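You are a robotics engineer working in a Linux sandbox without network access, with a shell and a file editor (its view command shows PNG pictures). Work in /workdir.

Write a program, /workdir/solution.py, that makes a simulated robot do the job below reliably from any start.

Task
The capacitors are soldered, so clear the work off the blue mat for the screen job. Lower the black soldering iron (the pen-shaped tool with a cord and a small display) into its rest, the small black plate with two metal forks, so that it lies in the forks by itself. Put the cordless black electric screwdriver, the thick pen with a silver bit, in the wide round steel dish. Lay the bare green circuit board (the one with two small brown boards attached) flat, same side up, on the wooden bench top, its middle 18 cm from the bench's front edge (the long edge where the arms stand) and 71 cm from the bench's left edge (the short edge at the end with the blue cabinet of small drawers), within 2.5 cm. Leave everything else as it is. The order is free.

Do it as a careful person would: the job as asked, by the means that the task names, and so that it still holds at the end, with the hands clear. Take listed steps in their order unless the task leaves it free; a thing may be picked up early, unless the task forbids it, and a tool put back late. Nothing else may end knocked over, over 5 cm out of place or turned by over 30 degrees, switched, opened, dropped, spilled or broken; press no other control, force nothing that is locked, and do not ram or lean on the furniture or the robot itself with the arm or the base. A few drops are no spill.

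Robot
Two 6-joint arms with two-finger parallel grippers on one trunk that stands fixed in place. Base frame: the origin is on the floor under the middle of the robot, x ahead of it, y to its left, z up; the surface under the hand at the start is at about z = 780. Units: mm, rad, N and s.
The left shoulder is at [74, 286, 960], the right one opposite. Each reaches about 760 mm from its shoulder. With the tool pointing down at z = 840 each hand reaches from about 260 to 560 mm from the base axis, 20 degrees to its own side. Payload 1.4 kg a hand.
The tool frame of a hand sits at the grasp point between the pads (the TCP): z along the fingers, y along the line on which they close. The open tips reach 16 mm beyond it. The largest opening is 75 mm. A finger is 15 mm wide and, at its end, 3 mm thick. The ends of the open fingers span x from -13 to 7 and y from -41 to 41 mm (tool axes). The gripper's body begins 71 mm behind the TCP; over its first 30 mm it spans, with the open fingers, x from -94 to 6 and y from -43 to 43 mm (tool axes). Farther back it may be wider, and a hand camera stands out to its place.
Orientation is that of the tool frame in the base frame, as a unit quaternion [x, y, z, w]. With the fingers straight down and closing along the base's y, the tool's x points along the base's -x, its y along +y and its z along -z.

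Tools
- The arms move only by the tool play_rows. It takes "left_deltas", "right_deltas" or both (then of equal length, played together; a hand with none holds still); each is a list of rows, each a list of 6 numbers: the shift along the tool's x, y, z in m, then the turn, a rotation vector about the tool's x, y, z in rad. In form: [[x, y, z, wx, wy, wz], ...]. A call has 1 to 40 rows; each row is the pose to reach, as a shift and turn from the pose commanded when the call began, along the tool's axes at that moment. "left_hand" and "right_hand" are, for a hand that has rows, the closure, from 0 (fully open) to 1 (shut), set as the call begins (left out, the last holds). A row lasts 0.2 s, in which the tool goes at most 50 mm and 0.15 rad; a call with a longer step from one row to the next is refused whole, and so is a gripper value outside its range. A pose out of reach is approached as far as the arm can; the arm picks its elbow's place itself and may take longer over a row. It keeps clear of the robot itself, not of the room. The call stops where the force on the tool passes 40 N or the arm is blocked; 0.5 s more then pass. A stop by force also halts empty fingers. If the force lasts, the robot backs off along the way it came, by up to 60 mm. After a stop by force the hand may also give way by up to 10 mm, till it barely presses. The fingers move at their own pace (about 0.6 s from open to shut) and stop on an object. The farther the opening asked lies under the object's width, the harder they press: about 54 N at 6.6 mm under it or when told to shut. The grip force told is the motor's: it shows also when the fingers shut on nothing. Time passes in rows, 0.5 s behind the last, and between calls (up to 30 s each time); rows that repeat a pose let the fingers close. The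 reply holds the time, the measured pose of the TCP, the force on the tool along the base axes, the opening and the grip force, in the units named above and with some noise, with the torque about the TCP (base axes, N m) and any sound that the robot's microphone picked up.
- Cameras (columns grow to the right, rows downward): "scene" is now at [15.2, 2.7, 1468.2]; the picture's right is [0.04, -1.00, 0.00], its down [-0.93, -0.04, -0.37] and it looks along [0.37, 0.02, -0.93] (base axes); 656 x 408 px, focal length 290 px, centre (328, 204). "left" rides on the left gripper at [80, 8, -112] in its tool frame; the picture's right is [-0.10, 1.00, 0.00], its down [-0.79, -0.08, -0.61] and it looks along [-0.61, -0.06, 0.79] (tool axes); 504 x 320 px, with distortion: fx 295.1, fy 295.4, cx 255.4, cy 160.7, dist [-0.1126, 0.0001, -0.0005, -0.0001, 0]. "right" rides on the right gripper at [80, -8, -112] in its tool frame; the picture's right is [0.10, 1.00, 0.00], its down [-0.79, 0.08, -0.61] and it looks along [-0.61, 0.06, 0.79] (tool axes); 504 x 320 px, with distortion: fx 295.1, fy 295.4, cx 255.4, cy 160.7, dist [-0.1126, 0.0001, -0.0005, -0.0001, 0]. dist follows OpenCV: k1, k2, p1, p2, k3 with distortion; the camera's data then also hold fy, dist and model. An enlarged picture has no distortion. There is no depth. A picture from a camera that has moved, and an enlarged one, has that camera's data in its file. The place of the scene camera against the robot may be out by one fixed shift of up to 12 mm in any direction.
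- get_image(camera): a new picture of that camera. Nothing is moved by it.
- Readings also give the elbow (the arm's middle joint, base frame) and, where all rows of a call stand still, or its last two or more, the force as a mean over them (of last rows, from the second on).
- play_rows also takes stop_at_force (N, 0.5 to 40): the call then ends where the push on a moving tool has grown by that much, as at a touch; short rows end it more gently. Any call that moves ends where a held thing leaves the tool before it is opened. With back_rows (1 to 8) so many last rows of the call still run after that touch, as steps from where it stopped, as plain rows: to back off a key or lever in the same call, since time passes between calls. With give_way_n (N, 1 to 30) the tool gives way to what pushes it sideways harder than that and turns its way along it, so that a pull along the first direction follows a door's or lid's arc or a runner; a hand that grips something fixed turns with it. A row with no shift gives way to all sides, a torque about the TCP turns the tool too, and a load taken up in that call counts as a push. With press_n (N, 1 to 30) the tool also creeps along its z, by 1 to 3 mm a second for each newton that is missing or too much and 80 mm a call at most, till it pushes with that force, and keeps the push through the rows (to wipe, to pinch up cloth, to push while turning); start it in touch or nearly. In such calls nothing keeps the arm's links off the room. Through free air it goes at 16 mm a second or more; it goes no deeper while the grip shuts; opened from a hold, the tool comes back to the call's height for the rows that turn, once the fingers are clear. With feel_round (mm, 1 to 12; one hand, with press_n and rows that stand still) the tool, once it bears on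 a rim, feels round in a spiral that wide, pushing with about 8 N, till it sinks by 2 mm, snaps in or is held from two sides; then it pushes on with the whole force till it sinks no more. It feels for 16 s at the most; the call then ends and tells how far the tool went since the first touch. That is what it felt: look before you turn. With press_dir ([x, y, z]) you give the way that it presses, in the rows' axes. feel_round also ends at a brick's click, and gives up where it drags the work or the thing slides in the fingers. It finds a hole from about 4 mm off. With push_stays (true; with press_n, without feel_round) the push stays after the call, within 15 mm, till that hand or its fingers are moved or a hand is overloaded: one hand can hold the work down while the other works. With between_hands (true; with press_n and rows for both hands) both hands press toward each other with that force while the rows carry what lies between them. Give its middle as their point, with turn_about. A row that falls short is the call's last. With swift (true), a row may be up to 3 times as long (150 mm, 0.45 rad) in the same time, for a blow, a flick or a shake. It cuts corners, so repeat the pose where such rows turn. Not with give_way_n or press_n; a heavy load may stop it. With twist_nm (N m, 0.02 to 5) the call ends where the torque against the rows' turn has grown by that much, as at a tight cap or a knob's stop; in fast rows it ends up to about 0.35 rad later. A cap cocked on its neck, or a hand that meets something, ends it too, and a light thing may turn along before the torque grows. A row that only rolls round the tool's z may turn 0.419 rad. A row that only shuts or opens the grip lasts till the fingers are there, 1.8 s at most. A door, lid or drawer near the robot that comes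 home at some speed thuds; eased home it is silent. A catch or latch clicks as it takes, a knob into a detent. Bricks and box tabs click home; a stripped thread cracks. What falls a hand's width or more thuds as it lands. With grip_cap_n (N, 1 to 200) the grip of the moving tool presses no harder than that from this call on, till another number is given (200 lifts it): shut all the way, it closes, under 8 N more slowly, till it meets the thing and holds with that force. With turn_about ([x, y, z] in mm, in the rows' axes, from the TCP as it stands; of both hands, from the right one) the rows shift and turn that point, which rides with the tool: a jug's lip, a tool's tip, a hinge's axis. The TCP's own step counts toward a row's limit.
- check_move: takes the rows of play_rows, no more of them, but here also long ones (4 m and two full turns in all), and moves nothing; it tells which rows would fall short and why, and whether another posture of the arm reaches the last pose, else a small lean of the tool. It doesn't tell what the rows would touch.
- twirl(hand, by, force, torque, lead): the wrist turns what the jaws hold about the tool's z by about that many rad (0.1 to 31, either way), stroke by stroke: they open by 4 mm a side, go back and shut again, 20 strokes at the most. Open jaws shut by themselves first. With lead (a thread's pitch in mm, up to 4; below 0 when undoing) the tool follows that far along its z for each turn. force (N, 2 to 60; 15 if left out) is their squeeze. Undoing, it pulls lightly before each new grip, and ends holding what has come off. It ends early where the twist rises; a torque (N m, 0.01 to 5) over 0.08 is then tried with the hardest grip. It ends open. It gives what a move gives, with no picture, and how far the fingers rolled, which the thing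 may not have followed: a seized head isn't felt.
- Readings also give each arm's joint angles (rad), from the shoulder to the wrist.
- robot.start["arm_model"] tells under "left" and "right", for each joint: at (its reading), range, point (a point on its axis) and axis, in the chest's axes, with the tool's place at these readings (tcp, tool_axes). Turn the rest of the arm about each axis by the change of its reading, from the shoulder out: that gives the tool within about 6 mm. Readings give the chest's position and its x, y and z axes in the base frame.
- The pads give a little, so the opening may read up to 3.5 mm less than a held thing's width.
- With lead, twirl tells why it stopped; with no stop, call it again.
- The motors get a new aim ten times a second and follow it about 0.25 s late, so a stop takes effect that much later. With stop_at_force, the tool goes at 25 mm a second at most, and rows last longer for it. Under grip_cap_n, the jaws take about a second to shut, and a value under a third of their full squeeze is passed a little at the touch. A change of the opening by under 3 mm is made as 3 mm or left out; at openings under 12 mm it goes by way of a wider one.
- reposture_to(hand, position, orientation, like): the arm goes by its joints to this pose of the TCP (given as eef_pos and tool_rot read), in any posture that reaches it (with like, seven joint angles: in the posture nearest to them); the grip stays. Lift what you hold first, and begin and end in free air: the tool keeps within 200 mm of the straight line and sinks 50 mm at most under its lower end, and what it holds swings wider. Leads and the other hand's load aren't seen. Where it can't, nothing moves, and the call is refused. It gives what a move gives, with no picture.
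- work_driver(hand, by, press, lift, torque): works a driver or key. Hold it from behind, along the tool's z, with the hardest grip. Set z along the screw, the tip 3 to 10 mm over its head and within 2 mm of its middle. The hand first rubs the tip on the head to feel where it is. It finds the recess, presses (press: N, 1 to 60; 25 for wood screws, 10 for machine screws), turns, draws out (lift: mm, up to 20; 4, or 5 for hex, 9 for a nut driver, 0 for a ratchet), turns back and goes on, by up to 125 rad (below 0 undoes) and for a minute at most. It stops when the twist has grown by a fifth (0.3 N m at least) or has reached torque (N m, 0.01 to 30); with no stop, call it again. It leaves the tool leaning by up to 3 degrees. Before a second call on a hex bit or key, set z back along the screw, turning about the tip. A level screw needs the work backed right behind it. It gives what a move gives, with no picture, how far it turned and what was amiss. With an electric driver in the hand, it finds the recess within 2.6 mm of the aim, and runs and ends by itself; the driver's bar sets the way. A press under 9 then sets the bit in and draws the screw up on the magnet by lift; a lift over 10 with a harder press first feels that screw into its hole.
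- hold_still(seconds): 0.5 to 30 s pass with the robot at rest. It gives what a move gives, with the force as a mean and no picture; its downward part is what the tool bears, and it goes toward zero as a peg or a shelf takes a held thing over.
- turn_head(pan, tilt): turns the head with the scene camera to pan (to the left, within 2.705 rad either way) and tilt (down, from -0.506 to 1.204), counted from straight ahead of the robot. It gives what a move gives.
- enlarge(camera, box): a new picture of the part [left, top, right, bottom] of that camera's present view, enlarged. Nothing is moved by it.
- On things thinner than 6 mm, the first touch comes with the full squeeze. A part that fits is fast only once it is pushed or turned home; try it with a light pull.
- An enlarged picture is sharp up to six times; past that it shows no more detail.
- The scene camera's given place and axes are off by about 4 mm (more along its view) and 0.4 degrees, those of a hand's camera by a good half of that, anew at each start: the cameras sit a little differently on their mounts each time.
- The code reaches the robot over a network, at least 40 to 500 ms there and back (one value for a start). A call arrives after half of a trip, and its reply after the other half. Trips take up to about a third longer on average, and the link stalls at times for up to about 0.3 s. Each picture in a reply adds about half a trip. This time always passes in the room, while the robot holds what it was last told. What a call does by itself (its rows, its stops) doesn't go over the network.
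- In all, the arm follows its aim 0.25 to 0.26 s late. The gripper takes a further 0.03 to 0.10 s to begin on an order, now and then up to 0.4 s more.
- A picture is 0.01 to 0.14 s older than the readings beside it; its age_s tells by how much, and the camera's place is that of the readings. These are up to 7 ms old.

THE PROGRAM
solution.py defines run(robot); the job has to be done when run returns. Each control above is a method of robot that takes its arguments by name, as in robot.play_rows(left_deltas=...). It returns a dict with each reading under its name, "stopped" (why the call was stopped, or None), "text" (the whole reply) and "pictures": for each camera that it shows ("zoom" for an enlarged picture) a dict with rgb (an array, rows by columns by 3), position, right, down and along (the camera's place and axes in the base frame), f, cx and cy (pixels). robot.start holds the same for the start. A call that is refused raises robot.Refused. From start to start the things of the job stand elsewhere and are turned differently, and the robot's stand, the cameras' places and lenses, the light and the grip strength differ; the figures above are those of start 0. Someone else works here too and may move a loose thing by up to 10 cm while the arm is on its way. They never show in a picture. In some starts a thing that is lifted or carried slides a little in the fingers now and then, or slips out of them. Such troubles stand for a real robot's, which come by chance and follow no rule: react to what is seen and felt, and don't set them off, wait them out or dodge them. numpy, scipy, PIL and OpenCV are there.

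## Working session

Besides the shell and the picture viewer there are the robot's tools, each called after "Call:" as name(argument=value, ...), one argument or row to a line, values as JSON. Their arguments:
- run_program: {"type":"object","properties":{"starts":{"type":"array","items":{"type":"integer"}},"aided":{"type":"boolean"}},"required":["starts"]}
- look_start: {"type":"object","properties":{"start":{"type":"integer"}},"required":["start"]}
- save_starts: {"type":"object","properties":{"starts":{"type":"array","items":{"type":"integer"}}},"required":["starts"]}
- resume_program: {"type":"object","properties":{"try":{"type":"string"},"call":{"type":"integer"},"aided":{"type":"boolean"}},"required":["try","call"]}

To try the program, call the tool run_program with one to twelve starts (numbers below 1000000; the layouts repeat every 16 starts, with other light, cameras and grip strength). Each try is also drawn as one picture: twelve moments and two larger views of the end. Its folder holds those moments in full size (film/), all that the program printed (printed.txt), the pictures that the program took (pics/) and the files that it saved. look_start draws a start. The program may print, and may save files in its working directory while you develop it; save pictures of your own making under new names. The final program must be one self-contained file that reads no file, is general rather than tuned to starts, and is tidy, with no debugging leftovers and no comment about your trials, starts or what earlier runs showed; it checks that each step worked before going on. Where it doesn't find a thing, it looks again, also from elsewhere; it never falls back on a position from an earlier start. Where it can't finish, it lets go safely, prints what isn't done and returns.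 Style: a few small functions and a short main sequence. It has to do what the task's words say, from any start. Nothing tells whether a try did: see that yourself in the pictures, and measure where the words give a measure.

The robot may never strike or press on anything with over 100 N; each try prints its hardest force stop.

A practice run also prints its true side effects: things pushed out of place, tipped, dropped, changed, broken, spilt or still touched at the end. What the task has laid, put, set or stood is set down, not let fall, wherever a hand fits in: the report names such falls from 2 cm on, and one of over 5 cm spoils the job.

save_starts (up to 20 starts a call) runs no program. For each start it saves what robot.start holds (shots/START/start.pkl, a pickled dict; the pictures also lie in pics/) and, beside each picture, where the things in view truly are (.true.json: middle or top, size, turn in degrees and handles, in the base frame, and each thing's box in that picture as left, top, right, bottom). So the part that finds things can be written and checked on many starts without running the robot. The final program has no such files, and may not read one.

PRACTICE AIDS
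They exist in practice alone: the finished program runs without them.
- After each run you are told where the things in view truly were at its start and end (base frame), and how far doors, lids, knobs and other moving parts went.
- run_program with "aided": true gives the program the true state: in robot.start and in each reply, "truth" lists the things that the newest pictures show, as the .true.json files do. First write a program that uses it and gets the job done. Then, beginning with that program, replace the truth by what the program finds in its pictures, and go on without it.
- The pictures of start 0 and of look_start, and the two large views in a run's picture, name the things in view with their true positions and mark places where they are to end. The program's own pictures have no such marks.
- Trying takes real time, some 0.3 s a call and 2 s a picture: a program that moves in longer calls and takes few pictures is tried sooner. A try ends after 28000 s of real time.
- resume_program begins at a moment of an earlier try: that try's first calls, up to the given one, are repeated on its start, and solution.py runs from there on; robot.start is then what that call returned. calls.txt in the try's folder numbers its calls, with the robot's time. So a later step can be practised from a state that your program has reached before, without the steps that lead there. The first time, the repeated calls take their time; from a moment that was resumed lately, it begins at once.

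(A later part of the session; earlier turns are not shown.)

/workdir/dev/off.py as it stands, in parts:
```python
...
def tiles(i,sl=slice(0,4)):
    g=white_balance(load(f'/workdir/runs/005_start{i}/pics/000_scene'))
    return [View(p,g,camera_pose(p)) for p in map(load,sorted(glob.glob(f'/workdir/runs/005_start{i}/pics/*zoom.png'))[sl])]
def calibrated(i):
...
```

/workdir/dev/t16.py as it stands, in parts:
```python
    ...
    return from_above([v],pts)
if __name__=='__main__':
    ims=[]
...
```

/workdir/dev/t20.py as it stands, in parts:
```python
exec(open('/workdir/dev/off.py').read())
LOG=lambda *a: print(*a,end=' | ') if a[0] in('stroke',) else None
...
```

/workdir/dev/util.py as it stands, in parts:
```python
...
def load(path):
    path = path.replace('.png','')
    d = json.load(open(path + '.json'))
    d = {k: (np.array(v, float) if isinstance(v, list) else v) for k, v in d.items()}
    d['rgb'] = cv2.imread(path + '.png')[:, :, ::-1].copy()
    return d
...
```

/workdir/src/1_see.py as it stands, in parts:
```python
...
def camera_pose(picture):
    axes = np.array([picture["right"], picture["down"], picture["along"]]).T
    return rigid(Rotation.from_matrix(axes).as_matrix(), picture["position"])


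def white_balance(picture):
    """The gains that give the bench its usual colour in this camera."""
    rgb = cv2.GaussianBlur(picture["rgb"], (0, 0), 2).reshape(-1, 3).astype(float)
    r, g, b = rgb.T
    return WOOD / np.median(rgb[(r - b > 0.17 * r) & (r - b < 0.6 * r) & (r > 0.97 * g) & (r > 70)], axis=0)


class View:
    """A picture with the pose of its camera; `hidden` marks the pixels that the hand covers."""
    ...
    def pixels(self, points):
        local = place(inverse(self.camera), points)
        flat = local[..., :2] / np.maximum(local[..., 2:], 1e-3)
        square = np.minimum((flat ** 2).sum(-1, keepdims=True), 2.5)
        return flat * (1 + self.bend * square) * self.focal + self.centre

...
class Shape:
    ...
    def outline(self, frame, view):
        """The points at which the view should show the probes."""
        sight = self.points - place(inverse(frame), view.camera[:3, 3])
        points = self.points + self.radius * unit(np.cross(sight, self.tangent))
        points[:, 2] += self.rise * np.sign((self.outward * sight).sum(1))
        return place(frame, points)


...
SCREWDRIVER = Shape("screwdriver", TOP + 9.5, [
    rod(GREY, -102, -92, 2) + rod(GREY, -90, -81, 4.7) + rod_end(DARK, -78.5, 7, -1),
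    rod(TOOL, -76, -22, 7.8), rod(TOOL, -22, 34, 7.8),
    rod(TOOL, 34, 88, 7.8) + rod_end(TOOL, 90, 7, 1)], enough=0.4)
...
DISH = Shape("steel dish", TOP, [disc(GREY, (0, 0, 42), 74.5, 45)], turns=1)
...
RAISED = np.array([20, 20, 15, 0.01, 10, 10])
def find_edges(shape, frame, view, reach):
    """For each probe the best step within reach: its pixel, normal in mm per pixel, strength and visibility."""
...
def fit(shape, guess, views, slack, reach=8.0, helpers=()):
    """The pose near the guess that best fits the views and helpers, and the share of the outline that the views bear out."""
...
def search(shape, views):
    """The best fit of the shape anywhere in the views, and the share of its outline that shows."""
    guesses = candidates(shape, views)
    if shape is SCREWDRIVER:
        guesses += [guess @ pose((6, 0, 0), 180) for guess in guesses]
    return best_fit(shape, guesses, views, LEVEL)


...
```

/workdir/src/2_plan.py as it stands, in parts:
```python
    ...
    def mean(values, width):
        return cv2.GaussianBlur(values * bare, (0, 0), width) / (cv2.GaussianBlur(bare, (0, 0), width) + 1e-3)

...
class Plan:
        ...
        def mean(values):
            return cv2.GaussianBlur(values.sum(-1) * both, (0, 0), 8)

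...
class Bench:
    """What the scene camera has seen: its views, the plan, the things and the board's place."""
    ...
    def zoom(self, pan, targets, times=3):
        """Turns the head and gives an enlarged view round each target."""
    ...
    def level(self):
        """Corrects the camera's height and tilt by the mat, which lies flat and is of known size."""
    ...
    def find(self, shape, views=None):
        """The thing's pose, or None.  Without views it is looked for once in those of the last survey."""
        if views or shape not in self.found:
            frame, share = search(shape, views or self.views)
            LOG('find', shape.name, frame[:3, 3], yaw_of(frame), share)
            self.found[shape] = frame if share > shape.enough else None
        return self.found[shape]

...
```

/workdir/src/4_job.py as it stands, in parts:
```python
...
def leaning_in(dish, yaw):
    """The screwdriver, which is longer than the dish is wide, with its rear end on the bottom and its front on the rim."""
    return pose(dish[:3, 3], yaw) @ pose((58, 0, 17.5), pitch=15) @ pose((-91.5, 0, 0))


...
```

Call:
run_program(
  starts=[32,33,7,38,35,28],
  aided=true,
)

```text
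start 32: the program ran to its end; ended at 630 s after 386 calls; force stops 0; side effects: driver tipped; picture: runs/015_start32/film.png
truly, at the start (base frame, mm): soldering iron middle [519.0, -100.0, 797.0], turned -89.0 degrees; soldering iron cradle top [410.0, -220.0, 806.0], turned -90.0 degrees; electric screwdriver middle [552.0, -124.0, 790.0], turned -135.0 degrees; steel parts dish middle [344.0, -48.0, 801.0], turned 120.0 degrees; green circuit board middle [560.0, 37.0, 789.0], turned -55.0 degrees; workbench front strip top [305.0, 0.0, 780.0], turned -90.0 degrees; soldering iron rest middle [410.0, -220.0, 802.0], turned -90.0 degrees; brown power board middle [491.0, 65.0, 792.0], turned to -0.0 degrees (shut -12.0, open 35.0); four-wire ribbon middle [508.0, 71.0, 788.0], turned to 0.0 degrees (shut -35.0, open 5.0); brown headphone board middle [520.0, 102.0, 786.0], turned to 0.0 degrees (shut -30.0, open 30.0); wire nippers middle [582.0, -155.0, 786.0], turned -90.0 degrees; nippers handle middle [598.0, -191.0, 788.0], turned to -0.0 degrees (shut 0.0, open 21.0); narrow sorting mat middle [610.0, -276.0, 782.0], turned -90.0 degrees; tester key middle [495.0, 266.0, 807.0], slid to -0.0 (shut 0.0, open 2.0); volume wheel middle [591.0, 58.0, 790.0], turned to -0.0 degrees (shut 0.0, open 240.0); handheld battery drawer middle [540.0, -482.0, 788.0], slid to 0.1 (shut 0.0, open 58.0)
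truly, at the end (base frame, mm): soldering iron middle [411.0, -204.0, 812.0], turned -91.0 degrees; soldering iron cradle top [410.0, -220.0, 806.0], turned -90.0 degrees; electric screwdriver middle [361.0, -24.0, 821.0], turned -143.0 degrees; steel parts dish middle [344.0, -48.0, 801.0], turned 120.0 degrees; green circuit board middle [364.0, 141.0, 787.0], turned -55.0 degrees; workbench front strip top [305.0, 0.0, 780.0], turned -90.0 degrees; solder wire dispenser middle [476.0, 444.0, 788.0], turned -87.0 degrees; brown headphone board middle [324.0, 207.0, 784.0], turned to 0.6 degrees (shut -30.0, open 30.0); tweezers leg middle [463.0, 642.0, 783.0], turned to -0.0 degrees (shut 0.0, open 4.0); case screw middle [486.0, -410.0, 782.0], turned 180.0 degrees; tweezers middle [468.0, 631.0, 783.0], turned -86.0 degrees; brown power board middle [295.0, 169.0, 790.0], turned to -0.0 degrees (shut -12.0, open 35.0); four-wire ribbon middle [313.0, 175.0, 786.0], turned to -0.2 degrees (shut -35.0, open 5.0); soldering iron rest middle [410.0, -220.0, 802.0], turned -90.0 degrees; handheld battery drawer middle [540.0, -482.0, 788.0], slid to 0.0 (shut 0.0, open 58.0)
truly, parts that move: brown power board turns from -12 (shut) to 35 (open) degrees: -0 at the start, -0 to -0 on the way, -0 at the end; four-wire ribbon turns from -35 (shut) to 5 (open) degrees: 0 at the start, -0.7 to 0 on the way, -0.2 at the end; brown headphone board turns from -30 (shut) to 30 (open) degrees: 0 at the start, 0 to 1.5 on the way, 0.6 at the end; nippers handle turns from 0 (shut) to 21 (open) degrees: -0 at the start, -0 to -0 on the way, -0 at the end; tester key slides from 0 (shut) to 2 (open) mm: -0 at the start, -0 to -0 on the way, -0 at the end; volume wheel turns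 from 0 (shut) to 240 (open) degrees: -0 at the start, -0 to -0 on the way, 0 at the end; handheld battery drawer slides from 0 (shut) to 58 (open) mm: 0.1 at the start, 0 to 0.1 on the way, 0 at the end; tester spring contact slides from 0 (shut) to 2 (open) mm: -0 at the start, -0 to -0 on the way, -0 at the end
Could not lower the soldering iron into its rest yet: the move was stopped (stopped in row 5 (right hand): the held thing left the tool; the commanded pose is now the measured one).

start 33: the program ran to its end; ended at 367 s after 271 calls; force stops 0; side effects: driver tipped; picture: runs/015_start33/film.png
truly, at the start (base frame, mm): soldering iron middle [519.0, -50.0, 797.0], turned -89.0 degrees; soldering iron cradle top [410.0, -170.0, 806.0], turned -90.0 degrees; electric screwdriver middle [552.0, -74.0, 790.0], turned -135.0 degrees; steel parts dish middle [265.0, 17.0, 801.0], turned 162.0 degrees; green circuit board middle [560.0, 87.0, 789.0], turned -55.0 degrees; workbench front strip top [305.0, 50.0, 780.0], turned -90.0 degrees; soldering iron rest middle [410.0, -170.0, 802.0], turned -90.0 degrees; brown power board middle [491.0, 115.0, 792.0], turned to -0.0 degrees (shut -12.0, open 35.0); four-wire ribbon middle [508.0, 121.0, 788.0], turned to 0.0 degrees (shut -35.0, open 5.0); brown headphone board middle [520.0, 152.0, 786.0], turned to 0.0 degrees (shut -30.0, open 30.0); wire nippers middle [582.0, -105.0, 786.0], turned -90.0 degrees; nippers handle middle [598.0, -141.0, 788.0], turned to -0.0 degrees (shut 0.0, open 21.0); narrow sorting mat middle [610.0, -226.0, 782.0], turned -90.0 degrees; tester key middle [495.0, 316.0, 807.0], slid to -0.0 (shut 0.0, open 2.0); volume wheel middle [591.0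, 108.0, 790.0], turned to -0.0 degrees (shut 0.0, open 240.0); tester spring contact middle [476.0, 365.0, 790.0], slid to -0.0 (shut 0.0, open 2.0)
truly, at the end (base frame, mm): soldering iron middle [410.0, -145.0, 812.0], turned -91.0 degrees; soldering iron cradle top [410.0, -169.0, 806.0], turned -90.0 degrees; electric screwdriver middle [285.0, 33.0, 820.0], turned -134.0 degrees; steel parts dish middle [265.0, 17.0, 801.0], turned 162.0 degrees; green circuit board middle [362.0, 187.0, 787.0], turned -55.0 degrees; workbench front strip top [305.0, 50.0, 780.0], turned -90.0 degrees; old 10 F capacitor c9 middle [271.0, 241.0, 789.0], turned -50.0 degrees; old 100 F capacitor c10 middle [299.0, 247.0, 785.0], turned -89.0 degrees; old 100 F capacitor c11 middle [302.0, 240.0, 785.0], turned -86.0 degrees; brown headphone board middle [323.0, 253.0, 784.0], turned to 5.0 degrees (shut -30.0, open 30.0); old 100 F capacitor c8 middle [287.0, 222.0, 792.0], turned -50.0 degrees; brown power board middle [293.0, 216.0, 790.0], turned to 0.0 degrees (shut -12.0, open 35.0); four-wire ribbon middle [312.0, 222.0, 786.0], turned to -1.9 degrees (shut -35.0, open 5.0); old 33 F capacitor c7 middle [297.0, 210.0, 790.0], turned -50.0 degrees; solder wire dispenser middle [476.0, 494.0, 788.0], turned -87.0 degrees; old 100 F capacitor c5 middle [373.0, 198.0, 785.0], turned -55.0 degrees
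truly, parts that move: brown power board turns from -12 (shut) to 35 (open) degrees: -0 at the start, -0 to -0 on the way, 0 at the end; four-wire ribbon turns from -35 (shut) to 5 (open) degrees: 0 at the start, -1.9 to 0.1 on the way, -1.9 at the end; brown headphone board turns from -30 (shut) to 30 (open) degrees: 0 at the start, 0 to 5 on the way, 5 at the end; nippers handle turns from 0 (shut) to 21 (open) degrees: -0 at the start, -0 to -0 on the way, -0 at the end; tester key slides from 0 (shut) to 2 (open) mm: -0 at the start, -0 to -0 on the way, -0 at the end; volume wheel turns from 0 (shut) to 240 (open) degrees: -0 at the start, -0 to -0 on the way, 0 at the end; tester spring contact slides from 0 (shut) to 2 (open) mm: -0 at the start, -0 to -0 on the way, -0 at the end; handheld battery drawer slides from 0 (shut) to 58 (open) mm: 0.1 at the start, 0 to 0.1 on the way, 0 at the end

start 7: the program ran to its end; ended at 483 s after 298 calls; force stops 0; side effects: driver tipped; picture: runs/015_start7/film.png
truly, at the start (base frame, mm): soldering iron middle [519.0, 0.0, 797.0], turned -89.0 degrees; soldering iron cradle top [410.0, -120.0, 806.0], turned -90.0 degrees; electric screwdriver middle [552.0, -24.0, 790.0], turned -135.0 degrees; steel parts dish middle [261.0, -20.0, 801.0], turned 85.0 degrees; green circuit board middle [560.0, 137.0, 789.0], turned -55.0 degrees; workbench front strip top [305.0, 100.0, 780.0], turned -90.0 degrees; soldering iron rest middle [410.0, -120.0, 802.0], turned -90.0 degrees; brown power board middle [491.0, 165.0, 792.0], turned to -0.0 degrees (shut -12.0, open 35.0); four-wire ribbon middle [508.0, 171.0, 788.0], turned to 0.0 degrees (shut -35.0, open 5.0); brown headphone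 board middle [520.0, 202.0, 786.0], turned to 0.0 degrees (shut -30.0, open 30.0); tester key middle [495.0, 366.0, 807.0], slid to -0.0 (shut 0.0, open 2.0); volume wheel middle [591.0, 158.0, 790.0], turned to -0.0 degrees (shut 0.0, open 240.0); tester spring contact middle [476.0, 415.0, 790.0], slid to -0.0 (shut 0.0, open 2.0); wire nippers middle [582.0, -55.0, 786.0], turned -90.0 degrees; parts tester middle [514.0, 390.0, 793.0], turned -90.0 degrees; large silicone mat middle [622.0, 104.0, 783.0], turned -90.0 degrees
truly, at the end (base frame, mm): soldering iron middle [411.0, -90.0, 812.0], turned -90.0 degrees; soldering iron cradle top [410.0, -120.0, 806.0], turned -90.0 degrees; electric screwdriver middle [273.0, 15.0, 822.0], turned -121.0 degrees; steel parts dish middle [261.0, -20.0, 801.0], turned 85.0 degrees; green circuit board middle [365.0, 232.0, 787.0], turned -54.0 degrees; workbench front strip top [305.0, 100.0, 780.0], turned -90.0 degrees; old 10 F capacitor c9 middle [275.0, 286.0, 789.0], turned -51.0 degrees; old 100 F capacitor c10 middle [298.0, 292.0, 785.0], turned -74.0 degrees; old 100 F capacitor c11 middle [300.0, 285.0, 785.0], turned -66.0 degrees; old 100 F capacitor c8 middle [291.0, 266.0, 792.0], turned -51.0 degrees; brown headphone board middle [323.0, 296.0, 784.0], turned to -5.3 degrees (shut -30.0, open 30.0); brown power board middle [297.0, 260.0, 790.0], turned to -3.1 degrees (shut -12.0, open 35.0); old 33 F capacitor c7 middle [300.0, 255.0, 790.0], turned -51.0 degrees; four-wire ribbon middle [312.0, 265.0, 786.0], turned to 2.2 degrees (shut -35.0, open 5.0); solder wire dispenser middle [476.0, 544.0, 788.0], turned -87.0 degrees; old 100 F capacitor c5 middle [376.0, 243.0, 786.0], turned -53.0 degrees
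truly, parts that move: brown power board turns from -12 (shut) to 35 (open) degrees: -0 at the start, -3.1 to -0 on the way, -3.1 at the end; four-wire ribbon turns from -35 (shut) to 5 (open) degrees: 0 at the start, 0 to 2.2 on the way, 2.2 at the end; brown headphone board turns from -30 (shut) to 30 (open) degrees: 0 at the start, -5.3 to 0.6 on the way, -5.3 at the end; tester key slides from 0 (shut) to 2 (open) mm: -0 at the start, -0 to -0 on the way, -0 at the end; volume wheel turns from 0 (shut) to 240 (open) degrees: -0 at the start, -0 to -0 on the way, 0 at the end; tester spring contact slides from 0 (shut) to 2 (open) mm: -0 at the start, -0 to -0 on the way, -0 at the end; handheld battery drawer slides from 0 (shut) to 58 (open) mm: 0.1 at the start, 0.1 to 0.1 on the way, 0.1 at the end; desoldering gun switch turns from -12 (shut) to 12 (open) degrees: -12 at the start, -12 to -12 on the way, -12 at the end
Could not lay the circuit board on the bench yet: the move was stopped (stopped in row 4 (left hand): the held thing left the tool; the commanded pose is now the measured one).

start 38: the program ran to its end; ended at 436 s after 301 calls; force stops 0; side effects: none; picture: runs/015_start38/film.png
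truly, at the start (base frame, mm): soldering iron middle [569.0, -100.0, 797.0], turned -89.0 degrees; soldering iron cradle top [460.0, -220.0, 806.0], turned -90.0 degrees; electric screwdriver middle [602.0, -124.0, 790.0], turned -135.0 degrees; steel parts dish middle [305.0, -57.0, 801.0], turned -98.0 degrees; green circuit board middle [610.0, 37.0, 789.0], turned -55.0 degrees; workbench front strip top [355.0, 0.0, 780.0], turned -90.0 degrees; soldering iron rest middle [460.0, -220.0, 802.0], turned -90.0 degrees; brown power board middle [541.0, 65.0, 792.0], turned to -0.0 degrees (shut -12.0, open 35.0); four-wire ribbon middle [558.0, 71.0, 788.0], turned to 0.0 degrees (shut -35.0, open 5.0); brown headphone board middle [570.0, 102.0, 786.0], turned to 0.0 degrees (shut -30.0, open 30.0); tester key middle [545.0, 266.0, 807.0], slid to -0.0 (shut 0.0, open 2.0); wire nippers middle [632.0, -155.0, 786.0], turned -90.0 degrees; tester spring contact middle [526.0, 315.0, 790.0], slid to -0.0 (shut 0.0, open 2.0); nippers handle middle [648.0, -191.0, 788.0], turned to -0.0 degrees (shut 0.0, open 21.0); parts tester middle [564.0, 290.0, 793.0], turned -90.0 degrees; volume wheel middle [641.0, 58.0, 790.0], turned to -0.0 degrees (shut 0.0, open 240.0)
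truly, at the end (base frame, mm): soldering iron middle [461.0, -195.0, 812.0], turned -90.0 degrees; soldering iron cradle top [460.0, -220.0, 806.0], turned -90.0 degrees; electric screwdriver middle [328.0, -38.0, 821.0], turned -134.0 degrees; steel parts dish middle [305.0, -57.0, 801.0], turned -98.0 degrees; green circuit board middle [405.0, 134.0, 787.0], turned -55.0 degrees; workbench front strip top [355.0, 0.0, 780.0], turned -90.0 degrees; brown headphone board middle [366.0, 200.0, 784.0], turned to -0.6 degrees (shut -30.0, open 30.0); solder wire dispenser middle [526.0, 444.0, 788.0], turned -87.0 degrees; brown power board middle [336.0, 163.0, 790.0], turned to 0.1 degrees (shut -12.0, open 35.0); tweezers leg middle [513.0, 642.0, 783.0], turned to -0.0 degrees (shut 0.0, open 4.0); tweezers middle [518.0, 631.0, 783.0], turned -86.0 degrees
truly, parts that move: brown power board turns from -12 (shut) to 35 (open) degrees: -0 at the start, -0 to 0.1 on the way, 0.1 at the end; four-wire ribbon turns from -35 (shut) to 5 (open) degrees: 0 at the start, -1.5 to 0 on the way, -1.5 at the end; brown headphone board turns from -30 (shut) to 30 (open) degrees: 0 at the start, -0.6 to 0.4 on the way, -0.6 at the end; tester key slides from 0 (shut) to 2 (open) mm: -0 at the start, -0 to -0 on the way, -0 at the end; tester spring contact slides from 0 (shut) to 2 (open) mm: -0 at the start, -0 to -0 on the way, -0 at the end; nippers handle turns from 0 (shut) to 21 (open) degrees: -0 at the start, -0 to -0 on the way, -0 at the end; volume wheel turns from 0 (shut) to 240 (open) degrees: -0 at the start, -0 to -0 on the way, 0 at the end; handheld battery drawer slides from 0 (shut) to 58 (open) mm: 0.1 at the start, 0.1 to 0.1 on the way, 0.1 at the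 end

start 35: the program ran to its end; ended at 461 s after 307 calls; force stops 0; side effects: driver tipped; picture: runs/015_start35/film.png
truly, at the start (base frame, mm): soldering iron middle [519.0, -50.0, 797.0], turned -89.0 degrees; soldering iron cradle top [410.0, -170.0, 806.0], turned -90.0 degrees; electric screwdriver middle [552.0, -74.0, 790.0], turned -135.0 degrees; steel parts dish middle [323.0, -4.0, 801.0], turned -89.0 degrees; green circuit board middle [560.0, 87.0, 789.0], turned -55.0 degrees; workbench front strip top [305.0, 50.0, 780.0], turned -90.0 degrees; soldering iron rest middle [410.0, -170.0, 802.0], turned -90.0 degrees; brown power board middle [491.0, 115.0, 792.0], turned to -0.0 degrees (shut -12.0, open 35.0); four-wire ribbon middle [508.0, 121.0, 788.0], turned to 0.0 degrees (shut -35.0, open 5.0); brown headphone board middle [520.0, 152.0, 786.0], turned to 0.0 degrees (shut -30.0, open 30.0); wire nippers middle [582.0, -105.0, 786.0], turned -90.0 degrees; nippers handle middle [598.0, -141.0, 788.0], turned to -0.0 degrees (shut 0.0, open 21.0); narrow sorting mat middle [610.0, -226.0, 782.0], turned -90.0 degrees; tester key middle [495.0, 316.0, 807.0], slid to -0.0 (shut 0.0, open 2.0); volume wheel middle [591.0, 108.0, 790.0], turned to -0.0 degrees (shut 0.0, open 240.0); tester spring contact middle [476.0, 365.0, 790.0], slid to -0.0 (shut 0.0, open 2.0)
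truly, at the end (base frame, mm): soldering iron middle [412.0, -144.0, 812.0], turned -90.0 degrees; soldering iron cradle top [410.0, -170.0, 806.0], turned -90.0 degrees; electric screwdriver middle [338.0, 19.0, 821.0], turned -136.0 degrees; steel parts dish middle [323.0, -4.0, 801.0], turned -89.0 degrees; green circuit board middle [364.0, 192.0, 787.0], turned -55.0 degrees; workbench front strip top [305.0, 50.0, 780.0], turned -90.0 degrees; old 10 F capacitor c9 middle [272.0, 245.0, 789.0], turned -50.0 degrees; old 100 F capacitor c10 middle [301.0, 253.0, 785.0], turned -74.0 degrees; old 100 F capacitor c11 middle [304.0, 246.0, 785.0], turned -74.0 degrees; brown headphone board middle [326.0, 258.0, 784.0], turned to 2.2 degrees (shut -30.0, open 30.0); old 100 F capacitor c8 middle [289.0, 227.0, 792.0], turned -50.0 degrees; brown power board middle [295.0, 220.0, 790.0], turned to 0.0 degrees (shut -12.0, open 35.0); four-wire ribbon middle [314.0, 227.0, 786.0], turned to -2.3 degrees (shut -35.0, open 5.0); old 33 F capacitor c7 middle [299.0, 215.0, 790.0], turned -50.0 degrees; solder wire dispenser middle [476.0, 494.0, 788.0], turned -87.0 degrees; tweezers leg middle [463.0, 692.0, 783.0], turned to -0.0 degrees (shut 0.0, open 4.0)
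truly, parts that move: brown power board turns from -12 (shut) to 35 (open) degrees: -0 at the start, -0 to -0 on the way, 0 at the end; four-wire ribbon turns from -35 (shut) to 5 (open) degrees: 0 at the start, -2.4 to 0 on the way, -2.3 at the end; brown headphone board turns from -30 (shut) to 30 (open) degrees: 0 at the start, 0 to 2.3 on the way, 2.2 at the end; nippers handle turns from 0 (shut) to 21 (open) degrees: -0 at the start, -0 to -0 on the way, -0 at the end; tester key slides from 0 (shut) to 2 (open) mm: -0 at the start, -0 to -0 on the way, -0 at the end; volume wheel turns from 0 (shut) to 240 (open) degrees: -0 at the start, -0 to -0 on the way, 0 at the end; tester spring contact slides from 0 (shut) to 2 (open) mm: -0 at the start, -0 to -0 on the way, -0 at the end; handheld battery drawer slides from 0 (shut) to 58 (open) mm: 0.1 at the start, 0.1 to 0.1 on the way, 0.1 at the end

start 28: the program ran to its end; ended at 551 s after 322 calls; force stops 0; side effects: none; picture: runs/015_start28/film.png
truly, at the start (base frame, mm): soldering iron middle [519.0, -50.0, 797.0], turned -89.0 degrees; soldering iron cradle top [410.0, -170.0, 806.0], turned -90.0 degrees; electric screwdriver middle [552.0, -74.0, 790.0], turned -135.0 degrees; steel parts dish middle [253.0, -68.0, 801.0], turned 151.0 degrees; green circuit board middle [560.0, 87.0, 789.0], turned -55.0 degrees; workbench front strip top [305.0, 50.0, 780.0], turned -90.0 degrees; soldering iron rest middle [410.0, -170.0, 802.0], turned -90.0 degrees; brown power board middle [491.0, 115.0, 792.0], turned to -0.0 degrees (shut -12.0, open 35.0); four-wire ribbon middle [508.0, 121.0, 788.0], turned to 0.0 degrees (shut -35.0, open 5.0); brown headphone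 board middle [520.0, 152.0, 786.0], turned to 0.0 degrees (shut -30.0, open 30.0); wire nippers middle [582.0, -105.0, 786.0], turned -90.0 degrees; nippers handle middle [598.0, -141.0, 788.0], turned to -0.0 degrees (shut 0.0, open 21.0); narrow sorting mat middle [610.0, -226.0, 782.0], turned -90.0 degrees; tester key middle [495.0, 316.0, 807.0], slid to -0.0 (shut 0.0, open 2.0); volume wheel middle [591.0, 108.0, 790.0], turned to -0.0 degrees (shut 0.0, open 240.0); tester spring contact middle [476.0, 365.0, 790.0], slid to -0.0 (shut 0.0, open 2.0)
truly, at the end (base frame, mm): soldering iron middle [408.0, -144.0, 812.0], turned -90.0 degrees; soldering iron cradle top [410.0, -170.0, 806.0], turned -90.0 degrees; electric screwdriver middle [264.0, -35.0, 822.0], turned -119.0 degrees; steel parts dish middle [254.0, -68.0, 801.0], turned 152.0 degrees; green circuit board middle [366.0, 187.0, 787.0], turned -56.0 degrees; workbench front strip top [305.0, 50.0, 780.0], turned -90.0 degrees; old 10 F capacitor c9 middle [275.0, 241.0, 789.0], turned -50.0 degrees; old 100 F capacitor c10 middle [300.0, 251.0, 785.0], turned -83.0 degrees; old 100 F capacitor c11 middle [302.0, 243.0, 785.0], turned -74.0 degrees; brown headphone board middle [325.0, 252.0, 784.0], turned to -11.1 degrees (shut -30.0, open 30.0); old 100 F capacitor c8 middle [292.0, 222.0, 792.0], turned -50.0 degrees; brown power board middle [298.0, 216.0, 790.0], turned to -0.1 degrees (shut -12.0, open 35.0); four-wire ribbon middle [314.0, 222.0, 786.0], turned to 3.2 degrees (shut -35.0, open 5.0); old 33 F capacitor c7 middle [301.0, 211.0, 790.0], turned -50.0 degrees; solder wire dispenser middle [476.0, 494.0, 788.0], turned -87.0 degrees; tweezers leg middle [463.0, 692.0,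 783.0], turned to -0.0 degrees (shut 0.0, open 4.0)
truly, parts that move: brown power board turns from -12 (shut) to 35 (open) degrees: -0 at the start, -0.1 to -0 on the way, -0.1 at the end; four-wire ribbon turns from -35 (shut) to 5 (open) degrees: 0 at the start, 0 to 3.7 on the way, 3.2 at the end; brown headphone board turns from -30 (shut) to 30 (open) degrees: 0 at the start, -11.5 to 0.1 on the way, -11.1 at the end; nippers handle turns from 0 (shut) to 21 (open) degrees: -0 at the start, -0 to -0 on the way, -0 at the end; tester key slides from 0 (shut) to 2 (open) mm: -0 at the start, -0 to -0 on the way, -0 at the end; volume wheel turns from 0 (shut) to 240 (open) degrees: -0 at the start, -0 to -0 on the way, 0 at the end; tester spring contact slides from 0 (shut) to 2 (open) mm: -0 at the start, -0 to -0 on the way, -0 at the end; handheld battery drawer slides from 0 (shut) to 58 (open) mm: 0.1 at the start, 0.1 to 0.1 on the way, 0.1 at the end
```

```bash
cd /workdir && cat > dev/rl.py <<'EOF'
import re,sys
for r in sys.argv[1:]:
    L=open(r+'/log.txt').read().split('\n'); on=False; out=[]; tr=None
    for l in L:
        m=re.search(r"'electric screwdriver': \(\[([^\]]*)\], ([-\d.]+), (\d+)\)",l)
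        if m: tr='(%s|%d|t%s)'%(m[1].replace('.0','').replace(' ',''),float(m[2]),m[3])
        w=l.split()
        if len(w)<2: continue
        if w[1]=='roll': on=True; out.append('\n  %s true%s meas %d s%.1f'%(w[0],tr,float(w[2]),float(w[3])))
        elif not on: continue
        elif w[1]=='TURN': out.append('TURN'+w[2])
        elif w[1]=='stroke': out.append(''.join(w[2][0]+w[3]))
        elif w[1]=='refit': out.append('fit'+w[-1]+'/z'+l.split(']')[0].split()[-1])
        elif w[1]=='down': out.append('dn'+w[2])
        elif w[1]=='put': out.append('put'+w[-1]+' '+str(tr))
        elif w[1]=='TROUBLE': out.append(l[4:90])
        elif w[1]=='grip' and w[2]=='0': out.append('gap'+w[-1])
    print(r,' '.join(out))
EOF
python3 dev/rl.py runs/015_start*; python3 dev/sum.py runs/015_start* | grep -v "^ *$" | cut -c1-150
```

```text
runs/015_start28 
  170 true(268,-40,821|-120|t13) meas -25 s12.6 
  179 true(268,-40,821|-120|t13) meas -25 s12.5 
  182 true(268,-40,821|-120|t13) meas -25 s12.7 TURN-70 r4 fit0.68/z821.1 fit0.19/z823.2 TROUBLE it is not where it was seen 
  209 true(268,-40,821|-120|t13) meas -25 s12.7 TURN-70 r4 fit0.68/z825.4 fit0.77/z825.6 dn-1.02 gap15.00 put-1.72 (268,-40,821|-120|t13) 
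  253 true(273,-43,821|-119|t61) meas -90 s14.2 TURN70 r4 fit0.70/z821.6 fit0.42/z823.3 dn0.84 gap15.30 put-1.96 (273,-43,821|-119|t61) 
  295 true(264,-35,822|-119|t13) meas -25 s12.1 TURN30 r4 fit0.64/z821.5 fit0.40/z821.9 TROUBLE it is not where it was seen 
  322 true(264,-35,822|-119|t13) meas -25 s11.9
runs/015_start32 
  200 true(366,-27,821|-135|t13) meas -25 s14.3 
  209 true(366,-27,821|-135|t13) meas -25 s14.4 
  212 true(366,-27,821|-135|t13) meas -25 s14.5 TURN45 r4 fit0.58/z821.5 fit0.87/z821.4 dn0.12 gap15.10 put-0.96 (366,-27,821|-135|t13) 
  253 true(364,-30,820|-136|t32) meas -125 s1.4 TURN70 r4 fit0.64/z820.4 fit0.60/z822.7 dn0.89 gap15.40 put-0.86 (364,-30,820|-136|t32) 
  294 true(359,-24,821|-139|t87) meas 85 s4.5 TURN70 r4 fit0.59/z820.7 fit0.68/z822.3 dn0.42 gap15.10 put-2.92 (359,-24,821|-139|t87) 
  335 true(362,-23,821|-141|t86) meas 85 s4.8 TURN70 r4 fit0.62/z820.8 fit0.70/z821. dn-1.56 gap15.10 put-2.09 (362,-23,821|-141|t86) TROUBLE it is not in the dish TROUBLE it is not in the dish TROUBLE it is not in the dish
runs/015_start33 
  163 true(283,38,821|-135|t12) meas -25 s12.3 
  172 true(283,38,821|-135|t12) meas -25 s11.9 
  175 true(283,38,821|-135|t12) meas -25 s12.2 TURN-60 r4 fit0.60/z820.9 fit0.86/z821.1 dn0.55 gap15.20 put-0.64 (283,38,821|-135|t12) 
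  216 true(283,35,820|-134|t61) meas -90 s14.3 TURN-60 r4 fit0.62/z820.4 fit0.69/z820.7 dn-0.09 gap15.20 put-0.67 (283,35,820|-134|t61) TROUBLE it is not in the dish TROUBLE it is not in the dish TROUBLE it is not in the dish TROUBLE it is not in the dish
runs/015_start35 
  165 true(344,17,821|-135|t12) meas -25 s12.9 
  174 true(344,17,821|-135|t12) meas -25 s12.9 
  177 true(344,17,821|-135|t12) meas -25 s12.7 TURN30 r4 fit0.60/z821.4 fit0.77/z821.4 dn-0.09 gap15.20 put-0.79 (344,17,821|-135|t12) 
  217 true(342,17,821|-135|t31) meas -120 s0.8 TURN70 r4 fit0.62/z820.9 fit0.76/z821.3 dn0.89 gap15.20 put-0.39 (342,17,821|-135|t31) 
  257 true(340,18,821|-136|t88) meas 90 s5.5 TURN70 r4 fit0.59/z821. fit0.75/z821.2 dn-1.05 gap15.20 put-0.88 (340,18,821|-136|t88) TROUBLE it is not in the dish TROUBLE it is not in the dish TROUBLE it is not in the dish
runs/015_start38 
  167 true(328,-35,821|-135|t13) meas -25 s13.1 
  176 true(328,-35,821|-135|t13) meas -25 s13.1 
  179 true(328,-35,821|-135|t13) meas -25 s13.0 TURN-40 r4 fit0.61/z820.4 fit0.56/z820.4 dn0.85 gap15.30 put-2.32 (328,-35,821|-135|t13) 
  220 true(328,-37,821|-135|t32) meas -55 s14.8 TURN-70 r4 fit0.70/z819.9 fit0.51/z820.1 dn-0.41 gap15.30 put-2.74 (328,-37,821|-135|t32) 
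  261 true(329,-39,821|-134|t90) meas -120 s12.8 TURN60 r4 fit0.78/z819.6 fit0.67/z820.3 dn0.23 gap15.10 put-0.53 (329,-39,821|-134|t90) 
  301 true(328,-38,821|-134|t32) meas -55 s14.9
runs/015_start7 
  201 true(278,11,822|-120|t13) meas -25 s13.3 
  210 true(278,11,822|-120|t13) meas -25 s13.4 
  213 true(278,11,822|-120|t13) meas -25 s13.5 TURN70 r4 fit0.57/z821.2 fit0.76/z820.9 dn0.77 gap15.20 put-0.67 (278,11,822|-120|t13) 
  254 true(277,10,822|-120|t58) meas 60 s3.7 TURN50 r4 fit0.51/z820. fit0.50/z819.8 dn0.39 gap15.20 put-0.79 (277,10,822|-120|t58) TROUBLE it is not in the dish TROUBLE it is not in the dish
015_start28 
   17 L0.36/0/25/0>-55 fit.90 0/22/0 fit.95 dn0.5 hand[-0,-1,-3,0,0,-0].95 put-0.42 DONE1 
   65 R0.36/180/10/-8>-90 fit.76 180/10/-8 fit.65 dn-1.9 hand[-0,0,0,0,-0,-0].86 holder.00 put-3.42 DONE2 x x 
   115 R0.36/180/19/0>-119 fit.63 x x 
   123 R0.36/180/19/0>-120 fit.63 dn1.9 hand[-0,0,0,-0,-0,-0].38 holder.78 put3.09 DONE3 DONE4 fit.68 fit.19 TROUBLE(it is not where it was seen) x x 
015_start32 nomatch0.01 
   17 R0.36/0/31/0>-55 fit.87 0/31/0 fit.87 dn0.9 hand[-0,-0,-2,0,0,0].87 put1.20 DONE1 
   66 R0.36/180/10/0>-89 fit.88 180/10/0 fit.79 dn0.9 TROUBLE(slip) DONE1 
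   102 R0.36/180/10/0>-89 fit.91 180/10/0 fit.97 dn0.2 hand[1,-0,-1,0,-0,-0].67 holder.00 put1.88 DONE2 
   149 R0.36/180/10/0>-134 fit.57 180/13/0 fit.59 dn2.8 hand[0,0,-1,0,-0,0].88 holder.00 put-1.72 DONE3 DONE4 fit.58 fit.87 dn0.1 put-0.96 fit.64 fit.
015_start33 
   17 L0.36/0/25/0>-54 fit.93 0/25/0 fit.86 dn-0.2 hand[-0,0,-1,0,0,0].90 put0.10 DONE1 
   64 R0.36/180/10/-8>-89 fit.75 180/10/-8 fit.71 dn-0.2 hand[0,0,-1,0,-0,-0].54 holder.00 put-2.05 DONE2 
   111 R0.36/180/19/0>-134 fit.59 180/19/0 fit.58 dn1.8 hand[0,0,-1,0,-1,0].86 holder.00 put-1.07 DONE3 DONE4 fit.60 fit.86 dn0.6 put-0.64 fit.62 fit.
015_start35 
   17 L0.36/0/22/0>-54 fit.87 0/22/0 fit.94 dn0.7 hand[-0,1,-2,-0,0,-0].93 put0.33 DONE1 
   64 R0.36/180/25/0>-89 nomatch0.34 nomatch0.35 fit.79 180/28/0 nomatch0.37 fit.85 dn-0.4 hand[-0,-0,1,0,-1,-0].79 holder.89 put0.36 DONE2 
   110 R0.36/180/19/0>-134 fit.56 180/19/0 fit.68 dn2.2 hand[0,0,-1,0,-1,-0].81 holder.00 put1.24 DONE3 DONE4 fit.60 fit.77 dn-0.1 put-0.79 fit.62 fit
015_start38 nomatch0.01 
   17 R0.36/0/40/0>-55 fit.85 0/37/0 nomatch0.34 nomatch0.25 fit.85 dn0.9 hand[-0,0,-1,-1,0,0].85 put-0.95 DONE1 
   68 R0.36/180/10/-8>-90 fit.75 180/10/-8 fit.69 dn-2.9 hand[-1,0,1,0,-1,-0].95 holder.00 put-5.69 DONE2 
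   118 R0.36/180/22/0>-135 fit.54 180/22/0 fit.60 dn3.1 hand[0,0,-1,0,-0,0].93 holder.00 put-0.98 DONE3 DONE4 fit.61 fit.56 dn0.8 put-2.32 fit.70 fit.
015_start7 
   17 L0.36/0/13/0>-55 fit.87 0/13/0 fit.93 dn-0.6 TROUBLE(slip) DONE0 
   55 L0.36/0/13/0>-53 fit.87 0/13/0 fit.96 dn-0.2 hand[-0,0,-2,-0,0,-0].98 put-0.62 DONE1 
   103 R0.36/180/19/-8>-89 fit.92 180/40/0 fit.87 dn-0.9 hand[-0,-0,1,-0,0,-0].72 holder.70 put-0.58 DONE2 x x 
   152 R0.36/180/25/0>-119 fit.55 x x 
   160 R0.36/180/25/0>-119 fit.58 dn0.6 hand[0,0,-0,-0,-1,-0].39 holder.80 put2.53 DONE3 DONE4 fit.57 fit.76 dn0.8 put-0.67 fit.51 fit.50 dn0.4 put-0.
```

```bash
cd /workdir && for r in 32 33 7; do tail -22 runs/015_start$r/log.txt | grep -v "step\|grip" | cut -c1-170 | tail -9; done
```

```text
374 screwdriver placed? [356.9 -30.7 814.9] -140.84 -13.37 0.25
374 TROUBLE it is not in the dish
380 find steel dish [334.2 -52.5 780. ] -0.72 0.96
380 screwdriver placed? [356.3 -29.3 814.3] -142.50 -13.08 0.30
380 TROUBLE it is not in the dish
386 find steel dish [334.2 -52.5 780. ] -0.61 0.96
386 screwdriver placed? [356.9 -30.7 814.8] -140.82 -13.34 0.24
386 TROUBLE it is not in the dish
386 real time 1076.25 cpu 89.54
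259 screwdriver placed? [276.2  48.  828. ] -137.66 -14.28 0.22
259 TROUBLE it is not in the dish
265 find steel dish [264.6  29.  780. ] 0.74 0.97
265 screwdriver placed? [276.1  48.1 828.4] -137.43 -15.58 0.22
265 TROUBLE it is not in the dish
271 find steel dish [264.6  29.  780. ] 1.21 0.97
271 screwdriver placed? [276.2  48.2 828.2] -137.43 -15.61 0.23
271 TROUBLE it is not in the dish
271 real time 746.87 cpu 68.55
278   TRUTH {'electric screwdriver': ([274.0, 14.0, 822.0], -121.0, 108)}
284   TRUTH {'electric screwdriver': ([273.0, 15.0, 822.0], -121.0, 116)}
292 find steel dish [260.1  -8.4 780. ] -1.53 0.97
292 screwdriver placed? [277.2  23.2 821.8] -116.45 -13.71 0.24
292 TROUBLE it is not in the dish
298 find steel dish [260.2  -8.5 780. ] -0.43 0.97
298 screwdriver placed? [277.2  23.2 821.7] -116.46 -13.67 0.24
298 TROUBLE it is not in the dish
298 real time 812.62 cpu 69.54
```

```bash
cd /workdir && cat > dev/t21.py <<'EOF'
exec(open('/workdir/dev/off.py').read())
def bench_of(r,back=0):
    g=white_balance(load(r+'/pics/000_scene'))
    Z=[p for p in map(load,sorted(glob.glob(r+'/pics/*zoom.png'))) if p['f']<1000]
    B=Bench.__new__(Bench); B.views=[View(p,g,camera_pose(p)) for p in Z[:4]]; B.mount=np.eye(4); B.level(); B.found={}; B.gains=g
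    B.views=[View(p,g,camera_pose(p)@B.mount) for p in Z[len(Z)-4*back-4:len(Z)-4*back]]
    return B
def dots(V,shape,frame,box,k=3):
    view=V[1]
    im=cv2.resize(view.rgb.clip(0,255).astype(np.uint8)[:,:,::-1],None,fx=k,fy=k,interpolation=cv2.INTER_CUBIC)
    view=max(V,key=lambda v:find_edges(shape,frame,v,2.5)[3].mean())
    im=cv2.resize(view.rgb.clip(0,255).astype(np.uint8)[:,:,::-1],None,fx=k,fy=k,interpolation=cv2.INTER_CUBIC)
    pix,nrm,drop,seen=find_edges(shape,frame,view,2.5)
    P=view.pixels(shape.outline(frame,view)); miss=((P-pix)*nrm).sum(1)
    for p,d,m,s in zip((P+.5)*k-.5,drop,miss,seen):
        if s: cv2.circle(im,(int(round(p[0])),int(round(p[1]))),2,(0,255,0) if d>.18 and abs(m)<1.6 else (0,0,255) if d>.18 else (255,0,255),-1)
    c=((view.pixels(frame[:3,3])+.5)*k).astype(int); im=cv2.copyMakeBorder(im,*[box]*4,cv2.BORDER_CONSTANT)
    return im[c[1]:c[1]+2*box,c[0]:c[0]+2*box]
if __name__=='__main__':
    ims=[]
    for r in sys.argv[1:]:
        B=bench_of(r); dish=B.find(DISH)
        R=[(y,)+fit(SCREWDRIVER,leaning_in(dish,y),B.views,RAISED/3,10) for y in range(-160,-100,10)]
        print(r,[(y,round(s,2)) for y,f,s in R])
        ims.append(dots(B.views,SCREWDRIVER,max(R,key=lambda x:x[2])[1],270,2))
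    cv2.imwrite('v/a.png',np.hstack(ims))
EOF
python3 dev/t21.py runs/015_start{32,33,7}
```

```text
runs/015_start32 [(-160, np.float64(0.09)), (-150, np.float64(0.16)), (-140, np.float64(0.24)), (-130, np.float64(0.2)), (-120, np.float64(0.19)), (-110, np.float64(0.07))]
runs/015_start33 [(-160, np.float64(0.09)), (-150, np.float64(0.1)), (-140, np.float64(0.22)), (-130, np.float64(0.23)), (-120, np.float64(0.1)), (-110, np.float64(0.08))]
runs/015_start7 [(-160, np.float64(0.02)), (-150, np.float64(0.04)), (-140, np.float64(0.07)), (-130, np.float64(0.18)), (-120, np.float64(0.24)), (-110, np.float64(0.21))]
```

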